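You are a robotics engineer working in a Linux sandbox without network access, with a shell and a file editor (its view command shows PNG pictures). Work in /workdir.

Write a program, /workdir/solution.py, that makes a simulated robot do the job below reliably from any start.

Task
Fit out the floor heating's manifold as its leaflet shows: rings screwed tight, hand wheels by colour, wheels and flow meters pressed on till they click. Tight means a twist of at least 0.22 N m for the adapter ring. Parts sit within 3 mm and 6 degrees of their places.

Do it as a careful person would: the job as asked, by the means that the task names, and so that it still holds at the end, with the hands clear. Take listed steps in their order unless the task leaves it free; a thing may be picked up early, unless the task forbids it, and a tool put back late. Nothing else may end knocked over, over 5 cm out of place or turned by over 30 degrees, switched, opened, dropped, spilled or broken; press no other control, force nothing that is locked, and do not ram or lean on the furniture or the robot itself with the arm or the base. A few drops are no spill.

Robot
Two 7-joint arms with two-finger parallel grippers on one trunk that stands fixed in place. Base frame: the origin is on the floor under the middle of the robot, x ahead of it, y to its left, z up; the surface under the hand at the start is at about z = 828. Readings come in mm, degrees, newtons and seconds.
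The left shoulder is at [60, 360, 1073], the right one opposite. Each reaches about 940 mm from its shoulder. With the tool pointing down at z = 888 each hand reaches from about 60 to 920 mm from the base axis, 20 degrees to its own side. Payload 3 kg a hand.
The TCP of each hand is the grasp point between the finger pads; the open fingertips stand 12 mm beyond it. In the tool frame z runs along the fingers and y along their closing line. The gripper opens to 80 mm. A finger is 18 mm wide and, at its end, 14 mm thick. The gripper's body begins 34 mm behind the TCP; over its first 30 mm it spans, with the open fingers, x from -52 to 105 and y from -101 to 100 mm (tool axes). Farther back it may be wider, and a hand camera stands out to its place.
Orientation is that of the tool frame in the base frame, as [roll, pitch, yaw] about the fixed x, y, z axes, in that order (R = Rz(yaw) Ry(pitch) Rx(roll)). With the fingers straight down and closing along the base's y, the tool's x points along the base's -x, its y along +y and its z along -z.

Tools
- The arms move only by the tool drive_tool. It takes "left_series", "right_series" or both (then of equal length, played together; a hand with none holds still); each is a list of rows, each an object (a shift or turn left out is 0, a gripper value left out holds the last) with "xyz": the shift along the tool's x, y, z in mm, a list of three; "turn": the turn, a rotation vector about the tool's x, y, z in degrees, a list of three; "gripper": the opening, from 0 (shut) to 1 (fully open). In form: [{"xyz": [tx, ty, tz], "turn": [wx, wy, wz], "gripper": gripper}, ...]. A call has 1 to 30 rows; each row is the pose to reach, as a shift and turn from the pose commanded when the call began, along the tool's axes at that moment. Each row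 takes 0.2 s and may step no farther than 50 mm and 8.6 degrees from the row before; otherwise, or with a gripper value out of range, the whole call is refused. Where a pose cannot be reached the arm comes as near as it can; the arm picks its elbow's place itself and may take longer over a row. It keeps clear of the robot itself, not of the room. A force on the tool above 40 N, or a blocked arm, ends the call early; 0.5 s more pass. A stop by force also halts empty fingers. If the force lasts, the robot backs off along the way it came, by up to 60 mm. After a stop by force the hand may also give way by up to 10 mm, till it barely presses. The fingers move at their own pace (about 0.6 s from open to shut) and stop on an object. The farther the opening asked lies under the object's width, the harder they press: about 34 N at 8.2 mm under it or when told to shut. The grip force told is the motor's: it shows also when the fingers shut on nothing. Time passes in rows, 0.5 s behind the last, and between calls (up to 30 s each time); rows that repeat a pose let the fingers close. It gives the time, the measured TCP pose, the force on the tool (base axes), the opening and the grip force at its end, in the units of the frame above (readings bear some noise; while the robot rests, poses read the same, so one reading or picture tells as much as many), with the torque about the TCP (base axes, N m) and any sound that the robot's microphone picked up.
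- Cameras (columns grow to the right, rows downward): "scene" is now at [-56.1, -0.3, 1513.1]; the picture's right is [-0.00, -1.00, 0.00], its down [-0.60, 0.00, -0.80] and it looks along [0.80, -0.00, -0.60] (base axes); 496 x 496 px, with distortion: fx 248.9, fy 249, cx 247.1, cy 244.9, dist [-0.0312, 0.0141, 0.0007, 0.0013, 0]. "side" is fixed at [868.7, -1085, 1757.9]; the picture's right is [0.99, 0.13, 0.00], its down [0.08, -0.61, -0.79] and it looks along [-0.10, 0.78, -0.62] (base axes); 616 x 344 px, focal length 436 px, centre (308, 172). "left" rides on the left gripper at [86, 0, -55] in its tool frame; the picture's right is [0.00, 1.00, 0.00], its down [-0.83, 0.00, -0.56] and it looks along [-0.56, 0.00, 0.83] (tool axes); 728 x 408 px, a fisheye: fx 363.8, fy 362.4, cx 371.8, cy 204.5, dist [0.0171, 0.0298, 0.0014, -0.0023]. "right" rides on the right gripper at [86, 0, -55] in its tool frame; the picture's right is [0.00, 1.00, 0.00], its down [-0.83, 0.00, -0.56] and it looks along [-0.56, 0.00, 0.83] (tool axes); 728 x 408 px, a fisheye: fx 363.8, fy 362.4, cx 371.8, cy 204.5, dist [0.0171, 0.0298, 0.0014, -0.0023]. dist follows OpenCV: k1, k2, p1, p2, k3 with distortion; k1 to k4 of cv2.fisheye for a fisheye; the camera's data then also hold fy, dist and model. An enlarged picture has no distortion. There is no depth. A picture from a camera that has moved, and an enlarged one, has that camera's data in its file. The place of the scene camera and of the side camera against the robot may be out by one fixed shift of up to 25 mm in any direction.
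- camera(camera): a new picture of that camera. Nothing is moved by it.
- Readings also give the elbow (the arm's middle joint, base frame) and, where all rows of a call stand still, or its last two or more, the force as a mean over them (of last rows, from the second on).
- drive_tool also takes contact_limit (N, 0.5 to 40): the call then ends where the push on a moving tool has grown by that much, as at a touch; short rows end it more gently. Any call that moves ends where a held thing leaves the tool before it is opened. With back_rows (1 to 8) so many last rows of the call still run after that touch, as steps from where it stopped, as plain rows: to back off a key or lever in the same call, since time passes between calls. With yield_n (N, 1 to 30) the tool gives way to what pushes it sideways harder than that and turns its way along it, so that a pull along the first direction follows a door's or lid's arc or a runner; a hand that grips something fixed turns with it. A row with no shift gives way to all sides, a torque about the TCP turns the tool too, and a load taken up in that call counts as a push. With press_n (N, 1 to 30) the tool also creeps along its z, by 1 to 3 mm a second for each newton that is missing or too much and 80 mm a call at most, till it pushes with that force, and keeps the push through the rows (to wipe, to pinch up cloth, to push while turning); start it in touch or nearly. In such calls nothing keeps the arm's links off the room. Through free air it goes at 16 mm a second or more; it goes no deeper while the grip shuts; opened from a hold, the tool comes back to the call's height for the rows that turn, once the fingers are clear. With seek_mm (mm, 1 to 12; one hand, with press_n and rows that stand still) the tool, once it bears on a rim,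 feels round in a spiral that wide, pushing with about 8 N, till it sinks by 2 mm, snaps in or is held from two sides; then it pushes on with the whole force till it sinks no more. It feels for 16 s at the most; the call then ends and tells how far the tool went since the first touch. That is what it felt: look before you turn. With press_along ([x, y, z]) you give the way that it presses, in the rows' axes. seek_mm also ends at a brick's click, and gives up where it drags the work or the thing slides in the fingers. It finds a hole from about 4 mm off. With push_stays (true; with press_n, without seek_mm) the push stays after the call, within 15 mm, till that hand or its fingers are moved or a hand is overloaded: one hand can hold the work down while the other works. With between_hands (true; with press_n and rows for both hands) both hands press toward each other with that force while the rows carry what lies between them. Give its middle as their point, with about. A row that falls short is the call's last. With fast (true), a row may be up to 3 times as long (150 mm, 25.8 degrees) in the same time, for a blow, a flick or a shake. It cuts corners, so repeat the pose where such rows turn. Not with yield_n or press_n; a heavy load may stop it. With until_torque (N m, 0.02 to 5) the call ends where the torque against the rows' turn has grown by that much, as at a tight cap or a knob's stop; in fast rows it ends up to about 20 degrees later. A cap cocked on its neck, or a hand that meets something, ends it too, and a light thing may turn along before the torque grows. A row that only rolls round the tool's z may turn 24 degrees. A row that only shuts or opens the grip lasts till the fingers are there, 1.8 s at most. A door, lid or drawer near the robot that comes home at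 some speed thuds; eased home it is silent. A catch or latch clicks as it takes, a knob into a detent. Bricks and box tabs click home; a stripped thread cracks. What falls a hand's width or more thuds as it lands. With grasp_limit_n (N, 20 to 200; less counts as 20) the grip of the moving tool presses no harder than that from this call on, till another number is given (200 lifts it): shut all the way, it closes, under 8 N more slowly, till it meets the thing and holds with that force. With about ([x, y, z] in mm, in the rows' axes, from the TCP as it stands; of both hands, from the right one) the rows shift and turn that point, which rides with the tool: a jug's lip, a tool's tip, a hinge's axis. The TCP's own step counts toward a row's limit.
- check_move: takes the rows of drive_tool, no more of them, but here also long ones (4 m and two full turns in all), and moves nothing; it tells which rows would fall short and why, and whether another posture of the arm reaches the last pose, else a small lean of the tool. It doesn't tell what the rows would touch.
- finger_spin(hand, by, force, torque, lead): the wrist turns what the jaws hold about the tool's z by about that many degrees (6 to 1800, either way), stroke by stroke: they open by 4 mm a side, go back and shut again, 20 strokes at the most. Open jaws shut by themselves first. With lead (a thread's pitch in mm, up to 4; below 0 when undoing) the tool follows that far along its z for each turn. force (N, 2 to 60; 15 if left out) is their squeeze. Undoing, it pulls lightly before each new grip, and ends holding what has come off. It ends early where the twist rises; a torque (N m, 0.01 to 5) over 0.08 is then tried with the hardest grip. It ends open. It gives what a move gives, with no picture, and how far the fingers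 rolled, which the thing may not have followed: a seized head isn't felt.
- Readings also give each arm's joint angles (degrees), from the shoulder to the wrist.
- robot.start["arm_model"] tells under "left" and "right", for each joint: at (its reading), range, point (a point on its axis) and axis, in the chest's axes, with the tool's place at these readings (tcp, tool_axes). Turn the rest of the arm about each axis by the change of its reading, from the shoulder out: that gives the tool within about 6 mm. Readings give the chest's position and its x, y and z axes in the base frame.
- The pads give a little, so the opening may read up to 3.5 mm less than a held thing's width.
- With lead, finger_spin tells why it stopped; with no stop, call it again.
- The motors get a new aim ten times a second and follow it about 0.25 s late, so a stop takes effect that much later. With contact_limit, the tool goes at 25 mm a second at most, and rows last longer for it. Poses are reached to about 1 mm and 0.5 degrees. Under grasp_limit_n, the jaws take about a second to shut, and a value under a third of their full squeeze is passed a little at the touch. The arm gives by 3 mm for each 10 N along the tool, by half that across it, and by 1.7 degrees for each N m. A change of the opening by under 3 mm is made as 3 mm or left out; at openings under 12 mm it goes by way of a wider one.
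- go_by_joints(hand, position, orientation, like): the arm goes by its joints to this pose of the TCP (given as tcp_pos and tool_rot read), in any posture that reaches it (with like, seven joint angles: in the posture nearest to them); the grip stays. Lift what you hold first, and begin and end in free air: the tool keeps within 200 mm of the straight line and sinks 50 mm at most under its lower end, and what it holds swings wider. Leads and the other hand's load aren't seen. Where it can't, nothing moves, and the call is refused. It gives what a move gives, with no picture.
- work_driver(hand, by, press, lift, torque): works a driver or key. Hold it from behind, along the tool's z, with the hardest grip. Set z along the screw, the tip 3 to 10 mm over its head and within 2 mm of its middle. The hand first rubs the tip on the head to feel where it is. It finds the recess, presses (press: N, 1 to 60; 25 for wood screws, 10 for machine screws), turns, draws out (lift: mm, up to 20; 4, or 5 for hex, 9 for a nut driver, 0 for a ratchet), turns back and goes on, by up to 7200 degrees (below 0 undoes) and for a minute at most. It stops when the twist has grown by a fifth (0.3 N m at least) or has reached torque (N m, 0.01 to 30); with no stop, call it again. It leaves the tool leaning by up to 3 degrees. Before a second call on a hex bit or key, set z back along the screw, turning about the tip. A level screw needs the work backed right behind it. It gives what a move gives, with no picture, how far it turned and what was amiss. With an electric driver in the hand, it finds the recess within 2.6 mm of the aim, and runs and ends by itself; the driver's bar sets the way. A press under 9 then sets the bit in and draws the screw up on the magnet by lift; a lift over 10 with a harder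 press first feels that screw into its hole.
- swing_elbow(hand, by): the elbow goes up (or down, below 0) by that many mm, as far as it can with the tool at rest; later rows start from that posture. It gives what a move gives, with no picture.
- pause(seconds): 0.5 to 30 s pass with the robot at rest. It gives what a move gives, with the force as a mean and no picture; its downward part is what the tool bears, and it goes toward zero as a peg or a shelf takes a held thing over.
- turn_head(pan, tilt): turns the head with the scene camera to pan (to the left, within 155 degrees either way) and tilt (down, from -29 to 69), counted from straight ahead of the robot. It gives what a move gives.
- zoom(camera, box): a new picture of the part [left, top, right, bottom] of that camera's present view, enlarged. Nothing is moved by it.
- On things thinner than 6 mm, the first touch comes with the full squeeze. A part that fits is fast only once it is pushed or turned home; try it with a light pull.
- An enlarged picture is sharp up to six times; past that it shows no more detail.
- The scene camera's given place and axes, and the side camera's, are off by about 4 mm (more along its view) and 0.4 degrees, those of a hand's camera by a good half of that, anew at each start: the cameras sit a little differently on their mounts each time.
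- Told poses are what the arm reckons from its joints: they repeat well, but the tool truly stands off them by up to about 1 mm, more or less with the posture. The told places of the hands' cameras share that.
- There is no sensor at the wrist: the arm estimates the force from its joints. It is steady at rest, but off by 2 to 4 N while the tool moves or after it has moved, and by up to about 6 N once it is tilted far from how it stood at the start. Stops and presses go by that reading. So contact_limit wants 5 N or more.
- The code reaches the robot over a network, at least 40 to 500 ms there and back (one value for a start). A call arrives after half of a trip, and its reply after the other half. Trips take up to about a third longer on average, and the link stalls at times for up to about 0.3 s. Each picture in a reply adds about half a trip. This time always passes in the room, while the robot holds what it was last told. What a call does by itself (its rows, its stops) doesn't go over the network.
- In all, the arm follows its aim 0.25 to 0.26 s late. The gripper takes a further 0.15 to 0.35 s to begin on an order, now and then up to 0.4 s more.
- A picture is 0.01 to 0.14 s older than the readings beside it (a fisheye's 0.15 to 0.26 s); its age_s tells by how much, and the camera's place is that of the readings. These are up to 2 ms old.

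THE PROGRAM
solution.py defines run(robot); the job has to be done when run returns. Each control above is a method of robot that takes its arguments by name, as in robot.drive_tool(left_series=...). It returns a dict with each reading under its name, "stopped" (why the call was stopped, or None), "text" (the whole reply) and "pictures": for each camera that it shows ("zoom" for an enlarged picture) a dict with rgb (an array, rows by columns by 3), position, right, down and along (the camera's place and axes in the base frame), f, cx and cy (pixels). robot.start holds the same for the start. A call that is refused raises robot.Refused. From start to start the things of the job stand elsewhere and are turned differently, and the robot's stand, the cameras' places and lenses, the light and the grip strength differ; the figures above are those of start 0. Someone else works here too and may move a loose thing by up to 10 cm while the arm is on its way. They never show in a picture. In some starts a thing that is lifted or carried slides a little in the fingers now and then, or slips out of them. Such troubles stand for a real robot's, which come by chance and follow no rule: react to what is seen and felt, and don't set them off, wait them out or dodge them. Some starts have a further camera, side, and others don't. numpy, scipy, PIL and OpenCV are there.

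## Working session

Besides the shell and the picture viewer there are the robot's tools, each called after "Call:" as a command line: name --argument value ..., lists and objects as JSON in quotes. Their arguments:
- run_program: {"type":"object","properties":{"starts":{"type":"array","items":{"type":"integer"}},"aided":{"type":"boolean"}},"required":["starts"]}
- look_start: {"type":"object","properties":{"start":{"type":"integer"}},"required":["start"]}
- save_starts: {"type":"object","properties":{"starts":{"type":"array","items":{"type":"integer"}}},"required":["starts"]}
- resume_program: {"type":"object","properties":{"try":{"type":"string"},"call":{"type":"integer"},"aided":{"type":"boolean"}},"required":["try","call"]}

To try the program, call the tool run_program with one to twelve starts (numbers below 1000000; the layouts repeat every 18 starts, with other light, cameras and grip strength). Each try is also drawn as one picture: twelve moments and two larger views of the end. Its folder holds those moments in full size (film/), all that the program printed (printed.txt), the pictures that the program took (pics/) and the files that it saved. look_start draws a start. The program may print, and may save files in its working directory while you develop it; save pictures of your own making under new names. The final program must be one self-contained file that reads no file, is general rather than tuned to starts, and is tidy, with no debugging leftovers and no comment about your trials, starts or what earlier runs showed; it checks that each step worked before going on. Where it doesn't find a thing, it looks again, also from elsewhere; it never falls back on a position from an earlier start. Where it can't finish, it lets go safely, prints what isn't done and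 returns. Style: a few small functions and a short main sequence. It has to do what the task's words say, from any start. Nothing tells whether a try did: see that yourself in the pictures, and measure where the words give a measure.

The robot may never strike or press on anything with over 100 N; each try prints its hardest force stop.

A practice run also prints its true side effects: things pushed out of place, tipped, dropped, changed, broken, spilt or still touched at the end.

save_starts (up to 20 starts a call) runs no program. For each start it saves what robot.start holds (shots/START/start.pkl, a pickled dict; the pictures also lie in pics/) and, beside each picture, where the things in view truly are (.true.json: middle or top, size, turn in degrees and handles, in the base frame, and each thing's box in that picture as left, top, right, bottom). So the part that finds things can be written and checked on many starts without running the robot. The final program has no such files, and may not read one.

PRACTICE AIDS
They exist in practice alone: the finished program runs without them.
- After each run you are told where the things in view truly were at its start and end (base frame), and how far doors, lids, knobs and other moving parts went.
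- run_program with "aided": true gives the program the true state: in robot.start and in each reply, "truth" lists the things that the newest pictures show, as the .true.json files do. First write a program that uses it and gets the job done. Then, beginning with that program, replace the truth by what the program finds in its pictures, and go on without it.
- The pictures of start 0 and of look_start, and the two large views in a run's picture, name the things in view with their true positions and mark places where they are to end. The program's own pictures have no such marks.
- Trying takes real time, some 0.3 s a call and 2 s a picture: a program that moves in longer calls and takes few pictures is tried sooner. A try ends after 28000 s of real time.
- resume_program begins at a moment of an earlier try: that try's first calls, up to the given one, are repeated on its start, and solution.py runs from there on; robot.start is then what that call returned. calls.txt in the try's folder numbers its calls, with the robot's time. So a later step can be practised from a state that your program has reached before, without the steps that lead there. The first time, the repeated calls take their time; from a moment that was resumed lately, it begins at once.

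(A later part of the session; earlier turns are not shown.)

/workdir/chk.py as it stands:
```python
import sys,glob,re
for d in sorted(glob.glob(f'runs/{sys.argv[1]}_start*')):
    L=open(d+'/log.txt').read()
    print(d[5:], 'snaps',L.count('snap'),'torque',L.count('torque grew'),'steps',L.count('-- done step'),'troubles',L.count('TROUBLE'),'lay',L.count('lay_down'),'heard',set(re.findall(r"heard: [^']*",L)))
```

Call:
run_program --starts '[200,201,202,203,204,205,206,207,208,209,210,211]'

```text
start 200: the program ran to its end; ended at 1362 s after 779 calls; force stops 0; side effects: none; picture: runs/044_start200/film.png
truly, at the start (base frame, mm): heating manifold middle [782.0, -80.0, 868.0], turned -92.0 degrees; valve insert middle [781.0, 328.0, 852.0], turned 116.0 degrees; valve insert middle [853.0, 158.0, 852.0], turned 46.0 degrees; valve insert middle [775.0, 208.0, 852.0], turned 152.0 degrees; valve insert middle [789.0, 138.0, 852.0], turned -88.0 degrees; adapter ring middle [694.0, 346.0, 840.0], turned -152.0 degrees; red hand wheel middle [716.0, -312.0, 852.0], turned 104.0 degrees; flow meter middle [844.0, -440.0, 844.0], turned 127.0 degrees; adapter ring middle [769.0, 278.0, 840.0], turned 77.0 degrees; yellow hand wheel middle [819.0, -375.0, 852.0], turned -91.0 degrees; flow meter middle [784.0, -492.0, 863.0], turned -91.0 degrees; adapter ring middle [702.0, 227.0, 840.0], turned 61.0 degrees; green hand wheel middle [700.0, -382.0, 852.0], turned 4.0 degrees; flow meter middle [744.0, -439.0, 863.0], turned -91.0 degrees; adapter ring middle [724.0, 150.0, 840.0], turned -89.0 degrees; blue hand wheel middle [790.0, -293.0, 852.0], turned -39.0 degrees
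truly, at the end (base frame, mm): heating manifold middle [740.0, -79.0, 868.0], turned -94.0 degrees; valve insert middle [788.0, 11.0, 908.0], turned 35.0 degrees; valve insert middle [779.0, -112.0, 908.0], turned 27.0 degrees; valve insert middle [783.0, -51.0, 908.0], turned 144.0 degrees; valve insert middle [776.0, -174.0, 908.0], turned -116.0 degrees; adapter ring middle [788.0, 11.0, 908.0], turned 91.0 degrees; red hand wheel middle [788.0, 11.0, 927.0], turned 137.0 degrees; flow meter middle [698.0, -169.0, 909.0], turned -170.0 degrees; adapter ring middle [780.0, -112.0, 908.0], turned 41.0 degrees; yellow hand wheel middle [784.0, -51.0, 927.0], turned -51.0 degrees; flow meter middle [702.0, -107.0, 909.0], turned -69.0 degrees; adapter ring middle [776.0, -174.0, 908.0], turned 1.0 degrees; green hand wheel middle [780.0, -112.0, 927.0], turned 58.0 degrees; flow meter middle [710.0, 16.0, 909.0], turned -71.0 degrees; adapter ring middle [784.0, -51.0, 908.0], turned -89.0 degrees; blue hand wheel middle [776.0, -174.0, 927.0], turned 22.0 degrees
TROUBLE 462 pick something is in the way of the right fingers
real 1923 cpu 65 sim 1361.5

start 201: the program ran to its end; ended at 1359 s after 731 calls; force stops 0; side effects: none; picture: runs/044_start201/film.png
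truly, at the start (base frame, mm): heating manifold middle [710.0, -15.0, 868.0], turned -92.0 degrees; valve insert middle [747.0, 243.0, 852.0], turned 74.0 degrees; valve insert middle [685.0, 362.0, 852.0], turned -118.0 degrees; valve insert middle [681.0, 295.0, 852.0], turned 103.0 degrees; valve insert middle [661.0, 205.0, 852.0], turned -26.0 degrees; adapter ring middle [614.0, 403.0, 840.0], turned -90.0 degrees; red hand wheel middle [607.0, -256.0, 852.0], turned -85.0 degrees; flow meter middle [747.0, -403.0, 844.0], turned 77.0 degrees; adapter ring middle [595.0, 336.0, 840.0], turned -69.0 degrees; yellow hand wheel middle [698.0, -329.0, 852.0], turned -90.0 degrees; flow meter middle [661.0, -462.0, 863.0], turned -41.0 degrees; adapter ring middle [613.0, 275.0, 840.0], turned -90.0 degrees; green hand wheel middle [613.0, -329.0, 852.0], turned -85.0 degrees; flow meter middle [607.0, -396.0, 844.0], turned -150.0 degrees; adapter ring middle [595.0, 200.0, 840.0], turned 97.0 degrees; blue hand wheel middle [692.0, -267.0, 852.0], turned 13.0 degrees
truly, at the end (base frame, mm): heating manifold middle [708.0, -14.0, 868.0], turned -92.0 degrees; valve insert middle [753.0, 77.0, 908.0], turned 75.0 degrees; valve insert middle [746.0, -108.0, 908.0], turned -139.0 degrees; valve insert middle [751.0, 15.0, 908.0], turned 83.0 degrees; valve insert middle [748.0, -47.0, 908.0], turned -34.0 degrees; adapter ring middle [751.0, 15.0, 908.0], turned 160.0 degrees; red hand wheel middle [754.0, 77.0, 927.0], turned -73.0 degrees; flow meter middle [668.0, -105.0, 909.0], turned -139.0 degrees; adapter ring middle [749.0, -47.0, 908.0], turned -117.0 degrees; yellow hand wheel middle [751.0, 15.0, 927.0], turned -14.0 degrees; flow meter middle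 [673.0, 19.0, 909.0], turned -20.0 degrees; adapter ring middle [746.0, -109.0, 908.0], turned -115.0 degrees; green hand wheel middle [749.0, -47.0, 927.0], turned -56.0 degrees; flow meter middle [671.0, -43.0, 909.0], turned -150.0 degrees; adapter ring middle [754.0, 77.0, 908.0], turned 67.0 degrees; blue hand wheel middle [746.0, -109.0, 927.0], turned 52.0 degrees
TROUBLE 425 pick the red hand wheel is no longer where it was
real 1904 cpu 66 sim 1358.6

start 202: the program ran to its end; ended at 1456 s after 851 calls; force stops 1, the hardest at 40 N; side effects: none; picture: runs/044_start202/film.png
truly, at the start (base frame, mm): heating manifold middle [698.0, 78.0, 868.0], turned -90.0 degrees; valve insert middle [738.0, 453.0, 852.0], turned 51.0 degrees; valve insert middle [673.0, 406.0, 852.0], turned -31.0 degrees; valve insert middle [751.0, 317.0, 852.0], turned 59.0 degrees; valve insert middle [712.0, 294.0, 852.0], turned -90.0 degrees; adapter ring middle [661.0, 480.0, 840.0], turned -62.0 degrees; red hand wheel middle [615.0, -146.0, 852.0], turned -90.0 degrees; flow meter middle [747.0, -302.0, 844.0], turned -11.0 degrees; adapter ring middle [618.0, 421.0, 840.0], turned -90.0 degrees; yellow hand wheel middle [718.0, -220.0, 852.0], turned -90.0 degrees; flow meter middle [716.0, -349.0, 844.0], turned 65.0 degrees; adapter ring middle [619.0, 357.0, 840.0], turned -90.0 degrees; green hand wheel middle [614.0, -219.0, 852.0], turned -90.0 degrees; flow meter middle [586.0, -278.0, 844.0], turned 116.0 degrees; adapter ring middle [656.0, 295.0, 840.0], turned -179.0 degrees; blue hand wheel middle [719.0, -147.0, 852.0], turned -90.0 degrees
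truly, at the end (base frame, mm): heating manifold middle [696.0, 79.0, 868.0], turned -90.0 degrees; valve insert middle [739.0, 171.0, 908.0], turned 65.0 degrees; valve insert middle [738.0, 47.0, 908.0], turned -52.0 degrees; valve insert middle [738.0, -15.0, 908.0], turned 39.0 degrees; valve insert middle [738.0, 109.0, 908.0], turned -101.0 degrees; adapter ring middle [739.0, 171.0, 908.0], turned -148.0 degrees; red hand wheel middle [739.0, 171.0, 927.0], turned -51.0 degrees; flow meter middle [660.0, -14.0, 909.0], turned 141.0 degrees; adapter ring middle [738.0, 47.0, 908.0], turned -125.0 degrees; yellow hand wheel middle [738.0, 109.0, 927.0], turned -51.0 degrees; flow meter middle [660.0, 48.0, 909.0], turned -108.0 degrees; adapter ring middle [738.0, -15.0, 908.0], turned -129.0 degrees; green hand wheel middle [738.0, 47.0, 927.0], turned -62.0 degrees; flow meter middle [660.0, 110.0, 909.0], turned 40.0 degrees; adapter ring middle [738.0, 109.0, 908.0], turned -147.0 degrees; blue hand wheel middle [738.0, -15.0, 927.0], turned -62.0 degrees
real 2089 cpu 100 sim 1455.7

start 203: the program ran to its end; ended at 1362 s after 775 calls; force stops 0; side effects: none; picture: runs/044_start203/film.png
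truly, at the start (base frame, mm): heating manifold middle [689.0, 88.0, 868.0], turned -88.0 degrees; valve insert middle [745.0, 306.0, 852.0], turned -172.0 degrees; valve insert middle [567.0, 454.0, 852.0], turned -160.0 degrees; valve insert middle [745.0, 354.0, 852.0], turned 157.0 degrees; valve insert middle [656.0, 387.0, 852.0], turned 87.0 degrees; adapter ring middle [608.0, 509.0, 840.0], turned -88.0 degrees; red hand wheel middle [626.0, -152.0, 852.0], turned -93.0 degrees; flow meter middle [718.0, -295.0, 863.0], turned -93.0 degrees; adapter ring middle [610.0, 445.0, 840.0], turned -89.0 degrees; yellow hand wheel middle [726.0, -231.0, 852.0], turned -93.0 degrees; flow meter middle [651.0, -336.0, 844.0], turned -145.0 degrees; adapter ring middle [599.0, 390.0, 840.0], turned 159.0 degrees; green hand wheel middle [622.0, -224.0, 852.0], turned -93.0 degrees; flow meter middle [648.0, -291.0, 863.0], turned -93.0 degrees; adapter ring middle [648.0, 326.0, 840.0], turned 10.0 degrees; blue hand wheel middle [730.0, -158.0, 852.0], turned -93.0 degrees
truly, at the end (base frame, mm): heating manifold middle [689.0, 88.0, 868.0], turned -88.0 degrees; valve insert middle [730.0, 119.0, 908.0], turned 178.0 degrees; valve insert middle [731.0, 58.0, 908.0], turned 179.0 degrees; valve insert middle [728.0, 182.0, 908.0], turned 8.0 degrees; valve insert middle [733.0, -4.0, 908.0], turned 66.0 degrees; adapter ring middle [728.0, 182.0, 908.0], turned 172.0 degrees; red hand wheel middle [728.0, 182.0, 927.0], turned -89.0 degrees; flow meter middle [650.0, 180.0, 909.0], turned -64.0 degrees; adapter ring middle [733.0, -4.0, 908.0], turned -158.0 degrees; yellow hand wheel middle [730.0, 120.0, 927.0], turned -112.0 degrees; flow meter middle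 [653.0, 56.0, 909.0], turned -129.0 degrees; adapter ring middle [731.0, 58.0, 908.0], turned 122.0 degrees; green hand wheel middle [731.0, 58.0, 927.0], turned -53.0 degrees; flow meter middle [652.0, 118.0, 909.0], turned -64.0 degrees; adapter ring middle [730.0, 120.0, 908.0], turned 32.0 degrees; blue hand wheel middle [733.0, -4.0, 927.0], turned -65.0 degrees
TROUBLE 86 pick the valve insert is no longer where it was
real 1923 cpu 73 sim 1362.1

start 204: the program ran to its end; ended at 1442 s after 785 calls; force stops 0; side effects: none; picture: runs/044_start204/film.png
truly, at the start (base frame, mm): heating manifold middle [700.0, 90.0, 868.0], turned -87.0 degrees; valve insert middle [701.0, 499.0, 852.0], turned -112.0 degrees; valve insert middle [779.0, 340.0, 852.0], turned -74.0 degrees; valve insert middle [697.0, 448.0, 852.0], turned 143.0 degrees; valve insert middle [760.0, 395.0, 852.0], turned 146.0 degrees; adapter ring middle [649.0, 508.0, 840.0], turned -90.0 degrees; red hand wheel middle [709.0, -146.0, 852.0], turned 6.0 degrees; flow meter middle [776.0, -285.0, 863.0], turned -86.0 degrees; adapter ring middle [614.0, 438.0, 840.0], turned 83.0 degrees; yellow hand wheel middle [775.0, -220.0, 852.0], turned -86.0 degrees; flow meter middle [784.0, -331.0, 844.0], turned -74.0 degrees; adapter ring middle [674.0, 380.0, 840.0], turned -165.0 degrees; green hand wheel middle [672.0, -227.0, 852.0], turned -86.0 degrees; flow meter middle [687.0, -290.0, 844.0], turned 62.0 degrees; adapter ring middle [647.0, 316.0, 840.0], turned -90.0 degrees; blue hand wheel middle [770.0, -147.0, 852.0], turned -86.0 degrees
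truly, at the end (base frame, mm): heating manifold middle [699.0, 89.0, 868.0], turned -88.0 degrees; valve insert middle [740.0, 122.0, 908.0], turned 163.0 degrees; valve insert middle [742.0, 59.0, 908.0], turned -96.0 degrees; valve insert middle [738.0, 184.0, 908.0], turned -165.0 degrees; valve insert middle [744.0, -2.0, 908.0], turned 124.0 degrees; adapter ring middle [740.0, 122.0, 908.0], turned 105.0 degrees; red hand wheel middle [738.0, 184.0, 927.0], turned 35.0 degrees; flow meter middle [662.0, 119.0, 909.0], turned -55.0 degrees; adapter ring middle [742.0, 60.0, 908.0], turned 45.0 degrees; yellow hand wheel middle [740.0, 122.0, 927.0], turned -84.0 degrees; flow meter middle [664.0, 57.0, 909.0], turned -149.0 degrees; adapter ring middle [744.0, -2.0, 908.0], turned 159.0 degrees; green hand wheel middle [742.0, 60.0, 927.0], turned -34.0 degrees; flow meter middle [666.0, -5.0, 909.0], turned -106.0 degrees; adapter ring middle [738.0, 184.0, 908.0], turned -40.0 degrees; blue hand wheel middle [744.0, -2.0, 927.0], turned -56.0 degrees
TROUBLE 62 pick the valve insert is no longer where it was
real 2061 cpu 76 sim 1441.6

start 205: the program ran to its end; ended at 1255 s after 764 calls; force stops 0; side effects: none; picture: runs/044_start205/film.png
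truly, at the start (base frame, mm): heating manifold middle [616.0, -21.0, 868.0], turned -80.0 degrees; valve insert middle [688.0, 262.0, 852.0], turned -35.0 degrees; valve insert middle [646.0, 332.0, 852.0], turned -156.0 degrees; valve insert middle [615.0, 385.0, 852.0], turned -105.0 degrees; valve insert middle [629.0, 269.0, 852.0], turned -134.0 degrees; adapter ring middle [567.0, 396.0, 840.0], turned -85.0 degrees; red hand wheel middle [547.0, -247.0, 852.0], turned -89.0 degrees; flow meter middle [651.0, -382.0, 863.0], turned -89.0 degrees; adapter ring middle [573.0, 332.0, 840.0], turned -85.0 degrees; yellow hand wheel middle [653.0, -317.0, 852.0], turned -89.0 degrees; flow meter middle [597.0, -455.0, 863.0], turned -95.0 degrees; adapter ring middle [576.0, 278.0, 840.0], turned 102.0 degrees; green hand wheel middle [549.0, -320.0, 852.0], turned -89.0 degrees; flow meter middle [581.0, -384.0, 863.0], turned -89.0 degrees; adapter ring middle [578.0, 198.0, 840.0], turned -75.0 degrees; blue hand wheel middle [616.0, -235.0, 852.0], turned -90.0 degrees
truly, at the end (base frame, mm): heating manifold middle [615.0, -20.0, 868.0], turned -80.0 degrees; valve insert middle [640.0, 78.0, 908.0], turned -60.0 degrees; valve insert middle [663.0, -44.0, 908.0], turned 176.0 degrees; valve insert middle [674.0, -104.0, 908.0], turned -126.0 degrees; valve insert middle [651.0, 18.0, 908.0], turned -155.0 degrees; adapter ring middle [640.0, 79.0, 908.0], turned -67.0 degrees; red hand wheel middle [640.0, 79.0, 927.0], turned -93.0 degrees; flow meter middle [564.0, 65.0, 909.0], turned -58.0 degrees; adapter ring middle [662.0, -43.0, 908.0], turned -128.0 degrees; yellow hand wheel middle [651.0, 18.0, 927.0], turned -74.0 degrees; flow meter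 middle [585.0, -57.0, 909.0], turned -76.0 degrees; adapter ring middle [673.0, -104.0, 908.0], turned 98.0 degrees; green hand wheel middle [662.0, -43.0, 927.0], turned -27.0 degrees; flow meter middle [575.0, 4.0, 909.0], turned -69.0 degrees; adapter ring middle [651.0, 18.0, 908.0], turned -45.0 degrees; blue hand wheel middle [673.0, -104.0, 927.0], turned -85.0 degrees
TROUBLE 531 pick the right hand did not get there: stopped in row 3 (right hand): the h
TROUBLE 532 get_clear the blue hand wheel has slipped out of the fingers
TROUBLE 682 pick something is in the way of the right fingers
real 1746 cpu 65 sim 1255.1

start 206: the program ran to its end; ended at 1389 s after 815 calls; force stops 0; side effects: none; picture: runs/044_start206/film.png
truly, at the start (base frame, mm): heating manifold middle [805.0, 80.0, 868.0], turned -91.0 degrees; valve insert middle [844.0, 519.0, 852.0], turned -68.0 degrees; valve insert middle [841.0, 457.0, 852.0], turned -146.0 degrees; valve insert middle [758.0, 494.0, 852.0], turned 166.0 degrees; valve insert middle [834.0, 320.0, 852.0], turned 155.0 degrees; adapter ring middle [711.0, 497.0, 840.0], turned -90.0 degrees; red hand wheel middle [699.0, -154.0, 852.0], turned -5.0 degrees; flow meter middle [813.0, -294.0, 863.0], turned -92.0 degrees; adapter ring middle [710.0, 433.0, 840.0], turned -90.0 degrees; yellow hand wheel middle [819.0, -229.0, 852.0], turned -92.0 degrees; flow meter middle [830.0, -350.0, 844.0], turned -161.0 degrees; adapter ring middle [710.0, 369.0, 840.0], turned -90.0 degrees; green hand wheel middle [745.0, -231.0, 852.0], turned -44.0 degrees; flow meter middle [685.0, -251.0, 844.0], turned 44.0 degrees; adapter ring middle [709.0, 305.0, 840.0], turned -90.0 degrees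; blue hand wheel middle [782.0, -146.0, 852.0], turned -74.0 degrees
truly, at the end (base frame, mm): heating manifold middle [764.0, 78.0, 868.0], turned -90.0 degrees; valve insert middle [807.0, 171.0, 908.0], turned -55.0 degrees; valve insert middle [806.0, 46.0, 908.0], turned 168.0 degrees; valve insert middle [806.0, 109.0, 908.0], turned 107.0 degrees; valve insert middle [805.0, -15.0, 908.0], turned 135.0 degrees; adapter ring middle [807.0, 109.0, 908.0], turned 172.0 degrees; red hand wheel middle [807.0, 171.0, 927.0], turned 105.0 degrees; flow meter middle [729.0, 171.0, 909.0], turned -62.0 degrees; adapter ring middle [806.0, 47.0, 908.0], turned 67.0 degrees; yellow hand wheel middle [807.0, 109.0, 927.0], turned -15.0 degrees; flow meter middle [728.0, -15.0, 909.0], turned -154.0 degrees; adapter ring middle [806.0, -15.0, 908.0], turned -131.0 degrees; green hand wheel middle [806.0, 47.0, 927.0], turned -17.0 degrees; flow meter middle [728.0, 47.0, 909.0], turned -148.0 degrees; adapter ring middle [807.0, 171.0, 908.0], turned -46.0 degrees; blue hand wheel middle [806.0, -15.0, 927.0], turned -46.0 degrees
TROUBLE 767 pick something is in the way of the right fingers
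real 2021 cpu 77 sim 1388.6

start 207: the program ran to its end; ended at 1198 s after 797 calls; force stops 0; side effects: none; picture: runs/044_start207/film.png
truly, at the start (base frame, mm): heating manifold middle [732.0, -74.0, 868.0], turned -88.0 degrees; valve insert middle [805.0, 221.0, 852.0], turned -4.0 degrees; valve insert middle [724.0, 155.0, 852.0], turned 82.0 degrees; valve insert middle [632.0, 181.0, 852.0], turned -170.0 degrees; valve insert middle [723.0, 208.0, 852.0], turned 85.0 degrees; adapter ring middle [657.0, 334.0, 840.0], turned -83.0 degrees; red hand wheel middle [656.0, -311.0, 852.0], turned -87.0 degrees; flow meter middle [796.0, -432.0, 844.0], turned -85.0 degrees; adapter ring middle [665.0, 271.0, 840.0], turned -83.0 degrees; yellow hand wheel middle [763.0, -380.0, 852.0], turned -87.0 degrees; flow meter middle [723.0, -468.0, 844.0], turned -172.0 degrees; adapter ring middle [672.0, 207.0, 840.0], turned -83.0 degrees; green hand wheel middle [660.0, -384.0, 852.0], turned -87.0 degrees; flow meter middle [670.0, -453.0, 844.0], turned -85.0 degrees; adapter ring middle [680.0, 144.0, 840.0], turned -83.0 degrees; blue hand wheel middle [760.0, -307.0, 852.0], turned -87.0 degrees
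truly, at the end (base frame, mm): heating manifold middle [730.0, -74.0, 868.0], turned -88.0 degrees; valve insert middle [769.0, 21.0, 908.0], turned -13.0 degrees; valve insert middle [773.0, -103.0, 908.0], turned 76.0 degrees; valve insert middle [771.0, -41.0, 908.0], turned 179.0 degrees; valve insert middle [775.0, -165.0, 908.0], turned 58.0 degrees; adapter ring middle [769.0, 21.0, 908.0], turned -65.0 degrees; red hand wheel middle [769.0, 21.0, 927.0], turned -55.0 degrees; flow meter middle [697.0, -168.0, 909.0], turned -165.0 degrees; adapter ring middle [775.0, -165.0, 908.0], turned 97.0 degrees; yellow hand wheel middle [771.0, -41.0, 927.0], turned -21.0 degrees; flow meter middle [695.0, -106.0, 909.0], turned -138.0 degrees; adapter ring middle [773.0, -103.0, 908.0], turned -104.0 degrees; green hand wheel middle [773.0, -103.0, 927.0], turned -21.0 degrees; flow meter middle [693.0, -44.0, 909.0], turned -172.0 degrees; adapter ring middle [771.0, -41.0, 908.0], turned -46.0 degrees; blue hand wheel middle [775.0, -165.0, 927.0], turned -48.0 degrees
real 1733 cpu 79 sim 1198.0

start 208: the program ran to its end; ended at 1243 s after 771 calls; force stops 0; side effects: none; picture: runs/044_start208/film.png
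truly, at the start (base frame, mm): heating manifold middle [716.0, -69.0, 868.0], turned -92.0 degrees; valve insert middle [709.0, 298.0, 852.0], turned 116.0 degrees; valve insert middle [725.0, 146.0, 852.0], turned -11.0 degrees; valve insert middle [794.0, 245.0, 852.0], turned -68.0 degrees; valve insert middle [715.0, 210.0, 852.0], turned -38.0 degrees; adapter ring middle [655.0, 339.0, 840.0], turned -86.0 degrees; red hand wheel middle [680.0, -301.0, 852.0], turned -7.0 degrees; flow meter middle [793.0, -464.0, 844.0], turned -129.0 degrees; adapter ring middle [639.0, 274.0, 840.0], turned -58.0 degrees; yellow hand wheel middle [776.0, -373.0, 852.0], turned -94.0 degrees; flow meter middle [734.0, -488.0, 863.0], turned -94.0 degrees; adapter ring middle [664.0, 212.0, 840.0], turned -86.0 degrees; green hand wheel middle [695.0, -363.0, 852.0], turned 76.0 degrees; flow meter middle [698.0, -433.0, 863.0], turned -94.0 degrees; adapter ring middle [647.0, 157.0, 840.0], turned -22.0 degrees; blue hand wheel middle [782.0, -300.0, 852.0], turned -94.0 degrees
truly, at the end (base frame, mm): heating manifold middle [716.0, -69.0, 868.0], turned -93.0 degrees; valve insert middle [757.0, -102.0, 908.0], turned 89.0 degrees; valve insert middle [754.0, -164.0, 908.0], turned -40.0 degrees; valve insert middle [760.0, -40.0, 908.0], turned -92.0 degrees; valve insert middle [763.0, 22.0, 908.0], turned 107.0 degrees; adapter ring middle [760.0, -40.0, 908.0], turned 172.0 degrees; red hand wheel middle [763.0, 22.0, 927.0], turned 37.0 degrees; flow meter middle [676.0, -160.0, 909.0], turned -129.0 degrees; adapter ring middle [754.0, -164.0, 908.0], turned -118.0 degrees; yellow hand wheel middle [760.0, -40.0, 927.0], turned -79.0 degrees; flow meter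 middle [679.0, -98.0, 909.0], turned -71.0 degrees; adapter ring middle [757.0, -102.0, 908.0], turned -170.0 degrees; green hand wheel middle [757.0, -102.0, 927.0], turned 153.0 degrees; flow meter middle [685.0, 26.0, 909.0], turned -75.0 degrees; adapter ring middle [763.0, 22.0, 908.0], turned -39.0 degrees; blue hand wheel middle [754.0, -164.0, 927.0], turned -54.0 degrees
TROUBLE 99 pick the fingers have not got the valve insert
real 1788 cpu 73 sim 1242.7

start 209: the program ran to its end; ended at 1270 s after 732 calls; force stops 0; side effects: none; picture: runs/044_start209/film.png
truly, at the start (base frame, mm): heating manifold middle [664.0, -57.0, 868.0], turned -91.0 degrees; valve insert middle [690.0, 301.0, 852.0], turned 25.0 degrees; valve insert middle [668.0, 241.0, 852.0], turned -144.0 degrees; valve insert middle [742.0, 140.0, 852.0], turned 160.0 degrees; valve insert middle [673.0, 147.0, 852.0], turned -150.0 degrees; adapter ring middle [619.0, 346.0, 840.0], turned -90.0 degrees; red hand wheel middle [605.0, -301.0, 852.0], turned 45.0 degrees; flow meter middle [719.0, -453.0, 863.0], turned -91.0 degrees; adapter ring middle [619.0, 282.0, 840.0], turned -90.0 degrees; yellow hand wheel middle [724.0, -388.0, 852.0], turned -91.0 degrees; flow meter middle [670.0, -508.0, 863.0], turned 61.0 degrees; adapter ring middle [600.0, 228.0, 840.0], turned 65.0 degrees; green hand wheel middle [646.0, -381.0, 852.0], turned -3.0 degrees; flow meter middle [627.0, -435.0, 844.0], turned 152.0 degrees; adapter ring middle [622.0, 164.0, 840.0], turned -173.0 degrees; blue hand wheel middle [726.0, -315.0, 852.0], turned -91.0 degrees
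truly, at the end (base frame, mm): heating manifold middle [663.0, -59.0, 868.0], turned -92.0 degrees; valve insert middle [704.0, -91.0, 908.0], turned 4.0 degrees; valve insert middle [705.0, -29.0, 908.0], turned -153.0 degrees; valve insert middle [707.0, 33.0, 908.0], turned 126.0 degrees; valve insert middle [701.0, -152.0, 908.0], turned -169.0 degrees; adapter ring middle [708.0, 33.0, 908.0], turned 162.0 degrees; red hand wheel middle [708.0, 33.0, 927.0], turned 65.0 degrees; flow meter middle [626.0, -88.0, 909.0], turned -71.0 degrees; adapter ring middle [704.0, -91.0, 908.0], turned -135.0 degrees; yellow hand wheel middle [706.0, -29.0, 927.0], turned -17.0 degrees; flow meter middle [628.0, -26.0, 909.0], turned 94.0 degrees; adapter ring middle [701.0, -153.0, 908.0], turned -21.0 degrees; green hand wheel middle [704.0, -91.0, 927.0], turned 85.0 degrees; flow meter middle [624.0, -150.0, 909.0], turned -119.0 degrees; adapter ring middle [706.0, -29.0, 908.0], turned -159.0 degrees; blue hand wheel middle [701.0, -153.0, 927.0], turned -51.0 degrees
TROUBLE 706 put_in the flow meter has shifted in the fingers
real 1936 cpu 55 sim 1269.5

start 210: the program ran to its end; ended at 1350 s after 766 calls; force stops 0; side effects: none; picture: runs/044_start210/film.png
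truly, at the start (base frame, mm): heating manifold middle [789.0, -10.0, 868.0], turned -92.0 degrees; valve insert middle [797.0, 314.0, 852.0], turned 161.0 degrees; valve insert middle [770.0, 366.0, 852.0], turned -25.0 degrees; valve insert middle [824.0, 364.0, 852.0], turned 148.0 degrees; valve insert middle [827.0, 187.0, 852.0], turned -77.0 degrees; adapter ring middle [719.0, 396.0, 840.0], turned -90.0 degrees; red hand wheel middle [729.0, -260.0, 852.0], turned 124.0 degrees; flow meter middle [845.0, -413.0, 844.0], turned 92.0 degrees; adapter ring middle [719.0, 332.0, 840.0], turned -90.0 degrees; yellow hand wheel middle [811.0, -322.0, 852.0], turned -88.0 degrees; flow meter middle [763.0, -451.0, 863.0], turned 84.0 degrees; adapter ring middle [719.0, 268.0, 840.0], turned -90.0 degrees; green hand wheel middle [707.0, -327.0, 852.0], turned -88.0 degrees; flow meter middle [740.0, -390.0, 863.0], turned -88.0 degrees; adapter ring middle [719.0, 204.0, 840.0], turned -90.0 degrees; blue hand wheel middle [808.0, -250.0, 852.0], turned -88.0 degrees
truly, at the end (base frame, mm): heating manifold middle [750.0, -11.0, 868.0], turned -94.0 degrees; valve insert middle [793.0, 18.0, 908.0], turned 141.0 degrees; valve insert middle [790.0, -44.0, 908.0], turned -45.0 degrees; valve insert middle [786.0, -106.0, 908.0], turned 117.0 degrees; valve insert middle [797.0, 79.0, 908.0], turned -100.0 degrees; adapter ring middle [797.0, 80.0, 908.0], turned 171.0 degrees; red hand wheel middle [797.0, 80.0, 927.0], turned 128.0 degrees; flow meter middle [708.0, -101.0, 909.0], turned -138.0 degrees; adapter ring middle [786.0, -106.0, 908.0], turned -163.0 degrees; yellow hand wheel middle [794.0, 18.0, 927.0], turned -96.0 degrees; flow meter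 middle [712.0, -39.0, 909.0], turned 102.0 degrees; adapter ring middle [790.0, -44.0, 908.0], turned -118.0 degrees; green hand wheel middle [790.0, -44.0, 927.0], turned -48.0 degrees; flow meter middle [720.0, 84.0, 909.0], turned -67.0 degrees; adapter ring middle [794.0, 18.0, 908.0], turned -61.0 degrees; blue hand wheel middle [786.0, -106.0, 927.0], turned -59.0 degrees
TROUBLE 490 pick the yellow hand wheel is no longer where it was
real 1970 cpu 67 sim 1350.1

start 211: the program ran to its end; ended at 1129 s after 749 calls; force stops 0; side effects: none; picture: runs/044_start211/film.png
truly, at the start (base frame, mm): heating manifold middle [651.0, 122.0, 868.0], turned -92.0 degrees; valve insert middle [735.0, 572.0, 852.0], turned 133.0 degrees; valve insert middle [745.0, 358.0, 852.0], turned -110.0 degrees; valve insert middle [675.0, 441.0, 852.0], turned 143.0 degrees; valve insert middle [689.0, 359.0, 852.0], turned -46.0 degrees; adapter ring middle [650.0, 549.0, 840.0], turned 137.0 degrees; red hand wheel middle [615.0, -107.0, 852.0], turned -87.0 degrees; flow meter middle [702.0, -230.0, 844.0], turned 107.0 degrees; adapter ring middle [620.0, 481.0, 840.0], turned -86.0 degrees; yellow hand wheel middle [722.0, -175.0, 852.0], turned -87.0 degrees; flow meter middle [693.0, -294.0, 863.0], turned -87.0 degrees; adapter ring middle [624.0, 417.0, 840.0], turned -86.0 degrees; green hand wheel middle [601.0, -180.0, 852.0], turned 167.0 degrees; flow meter middle [651.0, -243.0, 863.0], turned -87.0 degrees; adapter ring middle [628.0, 353.0, 840.0], turned -86.0 degrees; blue hand wheel middle [680.0, -102.0, 852.0], turned -153.0 degrees
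truly, at the end (base frame, mm): heating manifold middle [651.0, 121.0, 868.0], turned -93.0 degrees; valve insert middle [697.0, 212.0, 908.0], turned 13.0 degrees; valve insert middle [694.0, 150.0, 908.0], turned -147.0 degrees; valve insert middle [691.0, 88.0, 908.0], turned 130.0 degrees; valve insert middle [688.0, 27.0, 908.0], turned -65.0 degrees; adapter ring middle [697.0, 212.0, 908.0], turned 13.0 degrees; red hand wheel middle [697.0, 212.0, 927.0], turned -73.0 degrees; flow meter middle [611.0, 30.0, 909.0], turned -142.0 degrees; adapter ring middle [691.0, 88.0, 908.0], turned -120.0 degrees; yellow hand wheel middle [694.0, 150.0, 927.0], turned 12.0 degrees; flow meter middle [619.0, 216.0, 909.0], turned -58.0 degrees; adapter ring middle [689.0, 26.0, 908.0], turned -128.0 degrees; green hand wheel middle [691.0, 88.0, 927.0], turned -166.0 degrees; flow meter middle [613.0, 92.0, 909.0], turned -71.0 degrees; adapter ring middle [694.0, 150.0, 908.0], turned -80.0 degrees; blue hand wheel middle [689.0, 26.0, 927.0], turned -138.0 degrees
TROUBLE 96 pick the valve insert has slipped out of the fingers
real 1654 cpu 70 sim 1128.6
```

```bash
cd /workdir; cat opt.json; python3 chk.py 044; cp -r src src_bak_044
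```

```text
{}
044_start200 snaps 8 torque 4 steps 22 troubles 1 lay 1 heard {'heard: snap'}
044_start201 snaps 8 torque 4 steps 22 troubles 1 lay 1 heard {'heard: snap'}
044_start202 snaps 8 torque 4 steps 22 troubles 0 lay 5 heard {'heard: snap'}
044_start203 snaps 8 torque 4 steps 22 troubles 1 lay 2 heard {'heard: snap'}
044_start204 snaps 8 torque 4 steps 22 troubles 1 lay 2 heard {'heard: snap'}
044_start205 snaps 8 torque 4 steps 22 troubles 3 lay 2 heard {'heard: snap'}
044_start206 snaps 8 torque 4 steps 22 troubles 1 lay 2 heard {'heard: snap'}
044_start207 snaps 8 torque 4 steps 22 troubles 0 lay 3 heard {'heard: snap'}
044_start208 snaps 8 torque 4 steps 22 troubles 1 lay 2 heard {'heard: snap'}
044_start209 snaps 8 torque 4 steps 22 troubles 1 lay 0 heard {'heard: snap'}
044_start210 snaps 8 torque 4 steps 22 troubles 1 lay 1 heard {'heard: snap'}
044_start211 snaps 8 torque 4 steps 22 troubles 1 lay 1 heard {'heard: snap'}
```

```bash
cd /workdir && grep -n "passed its limit" -B32 -A12 runs/044_start202/log.txt | cut -c1-210
```

```text
319-[ 608 1026]   sightings flo[ 586. -278.]t97b59:1.27 r20
320-[ 608 1026]   survey flo[ 722. -211.]t97:1.53 flo[ 752. -270.]t97:1.34 flo[ 685. -353.]t97:1.37 flo[ 570. -304.]t97:1.27
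321-[ 608 1026]   pick right <opt 7.5 at [ 676.3 -198.5  850.3] h165 lean46 span16+16>
322-[ 611 1036]     see/pick d[-1.1 -1.9  0. ] turn 1.9 s1.27
323-[ 614 1041]     feel_to False miss [0.4 1.  0.5] F[ 0.1 -0.7  0.8]
324-[ 617 1045]     set_jaws 0 w14.9 F[ 0.4 -1.3  1.6]
325-[ 618 1046]   put_in right 0
326-[ 618 1046]     choose fit the flow meter <opt 3.1 at [654.6 168.9 925. ] h30 lean51 span16+10>
327-[ 621 1053]     view_manifold <[696.  80. 828.] y-0.4 s1.55>
328-[ 621 1053]     see/held d[ 0.5  0.3 -1.2] foot[ 0.7  0.4 -1.4] turn -0.7 s0.55
329-[ 621 1053]     choose fit the flow meter <opt 3.0 at [652.3 168.5 925.7] h30 lean50 span16+10>
330-[ 626 1062]     feel_to False miss [-0.9 -0.4 -0.1] F[-0.3 -0.3  1.8]
331-[ 630 1066]     see/held d[1.1 0.6 0. ] foot[1.4 0.8 0. ] turn -0.6 s0.61
332-[ 631 1068]     feel_to True miss [ 0.4 -0.3 17.5] F[ 1.5 -0.9  0.6]
333-[ 632 1070]     * drive_tool [652.7, 168.0, 924.6] [179.4, 51.0, -150.5] F [0.1, -2.1, 10.0] M [-0.07, 0.22, -0.02] w 14.9 g 22.4 q4 96.7  []
334-[ 633 1070]   * drive_tool [652.7, 167.9, 924.6] [179.3, 51.0, -150.5] F [-2.0, -3.3, 13.4] M [-0.1, 0.27, -0.01] w 14.9 g 23.1 q4 96.7  []
335-[ 634 1071]   * drive_tool [652.8, 168.0, 924.5] [179.2, 51.1, -150.6] F [-2.5, -3.8, 16.3] M [-0.09, 0.27, -0.02] w 14.9 g 23.5 q4 96.7  []
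336-[ 635 1072]   * drive_tool [652.6, 167.8, 923.2] [179.2, 51.4, -150.7] F [-3.2, -3.4, 18.6] M [-0.03, 0.11, -0.05] w 14.9 g 22.8 q4 96.7  ['heard: snap']
337-[ 636 1074]   * drive_tool [652.6, 167.8, 923.3] [179.3, 51.2, -150.6] F [-2.8, -4.1, 9.1] M [0.06, 0.05, -0.04] w 14.9 g 23.7 q4 96.7  []
338-[ 636 1074]   press_home [652.6 167.8 923.3] F[-2.8 -4.1  9.1]
339-[ 638 1076]   set_jaws 32 w31.9 F[-0.1 -0.1  1.6]
340-[ 641 1081]   view_manifold <[696.5  79.9 828. ] y-0.2 s1.74>
341-[ 641 1081]   see/confirm d[-0.2 -0.3  0. ] turn 0.0 s1.78
342-[ 641 1081] -- done step 19
343-[ 641 1081] fit flow meter 1
344-[ 645 1089]   sightings flo[ 716. -348.]t97b9:1.36 r20
345-[ 647 1092]   sightings flo[ 748. -301.]t97b-97:1.37 r20
346-[ 649 1095]   sightings flo[ 586. -278.]t97b58:1.29 r20
347-[ 649 1095]   survey flo[ 685. -353.]t97:1.36 flo[ 752. -270.]t97:1.37 flo[ 570. -304.]t97:1.29
348-[ 649 1095]   pick right <opt 2.8 at [ 578.2 -290.5  851.3] h58 lean25 span24+14>
349-[ 651 1103]     see/pick d[-0.   1.2  0. ] turn 0.8 s1.53
350-[ 654 1109]     feel_to False miss [ 0.1 -0.5  1.2] F[-0.9 -0.4  4.2]
351:[ 658 1113]     * drive_tool [579.0, -288.8, 855.9] [179.5, 25.1, -121.0] F [1.3, -0.7, 0.5] M [-0.01, 0.19, -0.1] w 26.0 g 1.4 q4 136.0  the force on the tool passed its limit at 40 N (the readings are fro
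352-[ 658 1113]     set_jaws 0 w26.0 F[ 1.3 -0.7  0.5]
353-[ 659 1115]   lay_down right right
354-[ 661 1118]     see/held d[ 1.4 -0.   1.1] foot[ 1.7 -0.   1.5] turn 0.9 s0.32
355-[ 664 1130]     feel_to False miss [0.2 0.1 0.8] F[-0.8  0.9  2.5]
356-[ 666 1133]     set_jaws 38 w37.8 F[-0.9  0.1  0.9]
357-[ 671 1142]   sightings flo[ 623. -289.]t97b83:1.34 r20
358-[ 673 1146]   sightings flo[ 718. -352.]t97b10:1.44 r20
359-[ 675 1148]   sightings flo[ 748. -302.]t97b-97:1.31 r20
360-[ 675 1148]   survey flo[ 619. -320.]t97:1.34 flo[ 687. -358.]t97:1.44 flo[ 752. -271.]t97:1.31
361-[ 675 1148]   pick right <opt 2.3 at [ 621.6 -301.4  851.3] h83 lean25 span24+14>
362-[ 677 1156]     see/pick d[-0.9 -2.1  0. ] turn 1.3 s1.46
363-[ 681 1163]     feel_to False miss [ 0.  -0.  -0.3] F[0.2 0.  2.4]
```

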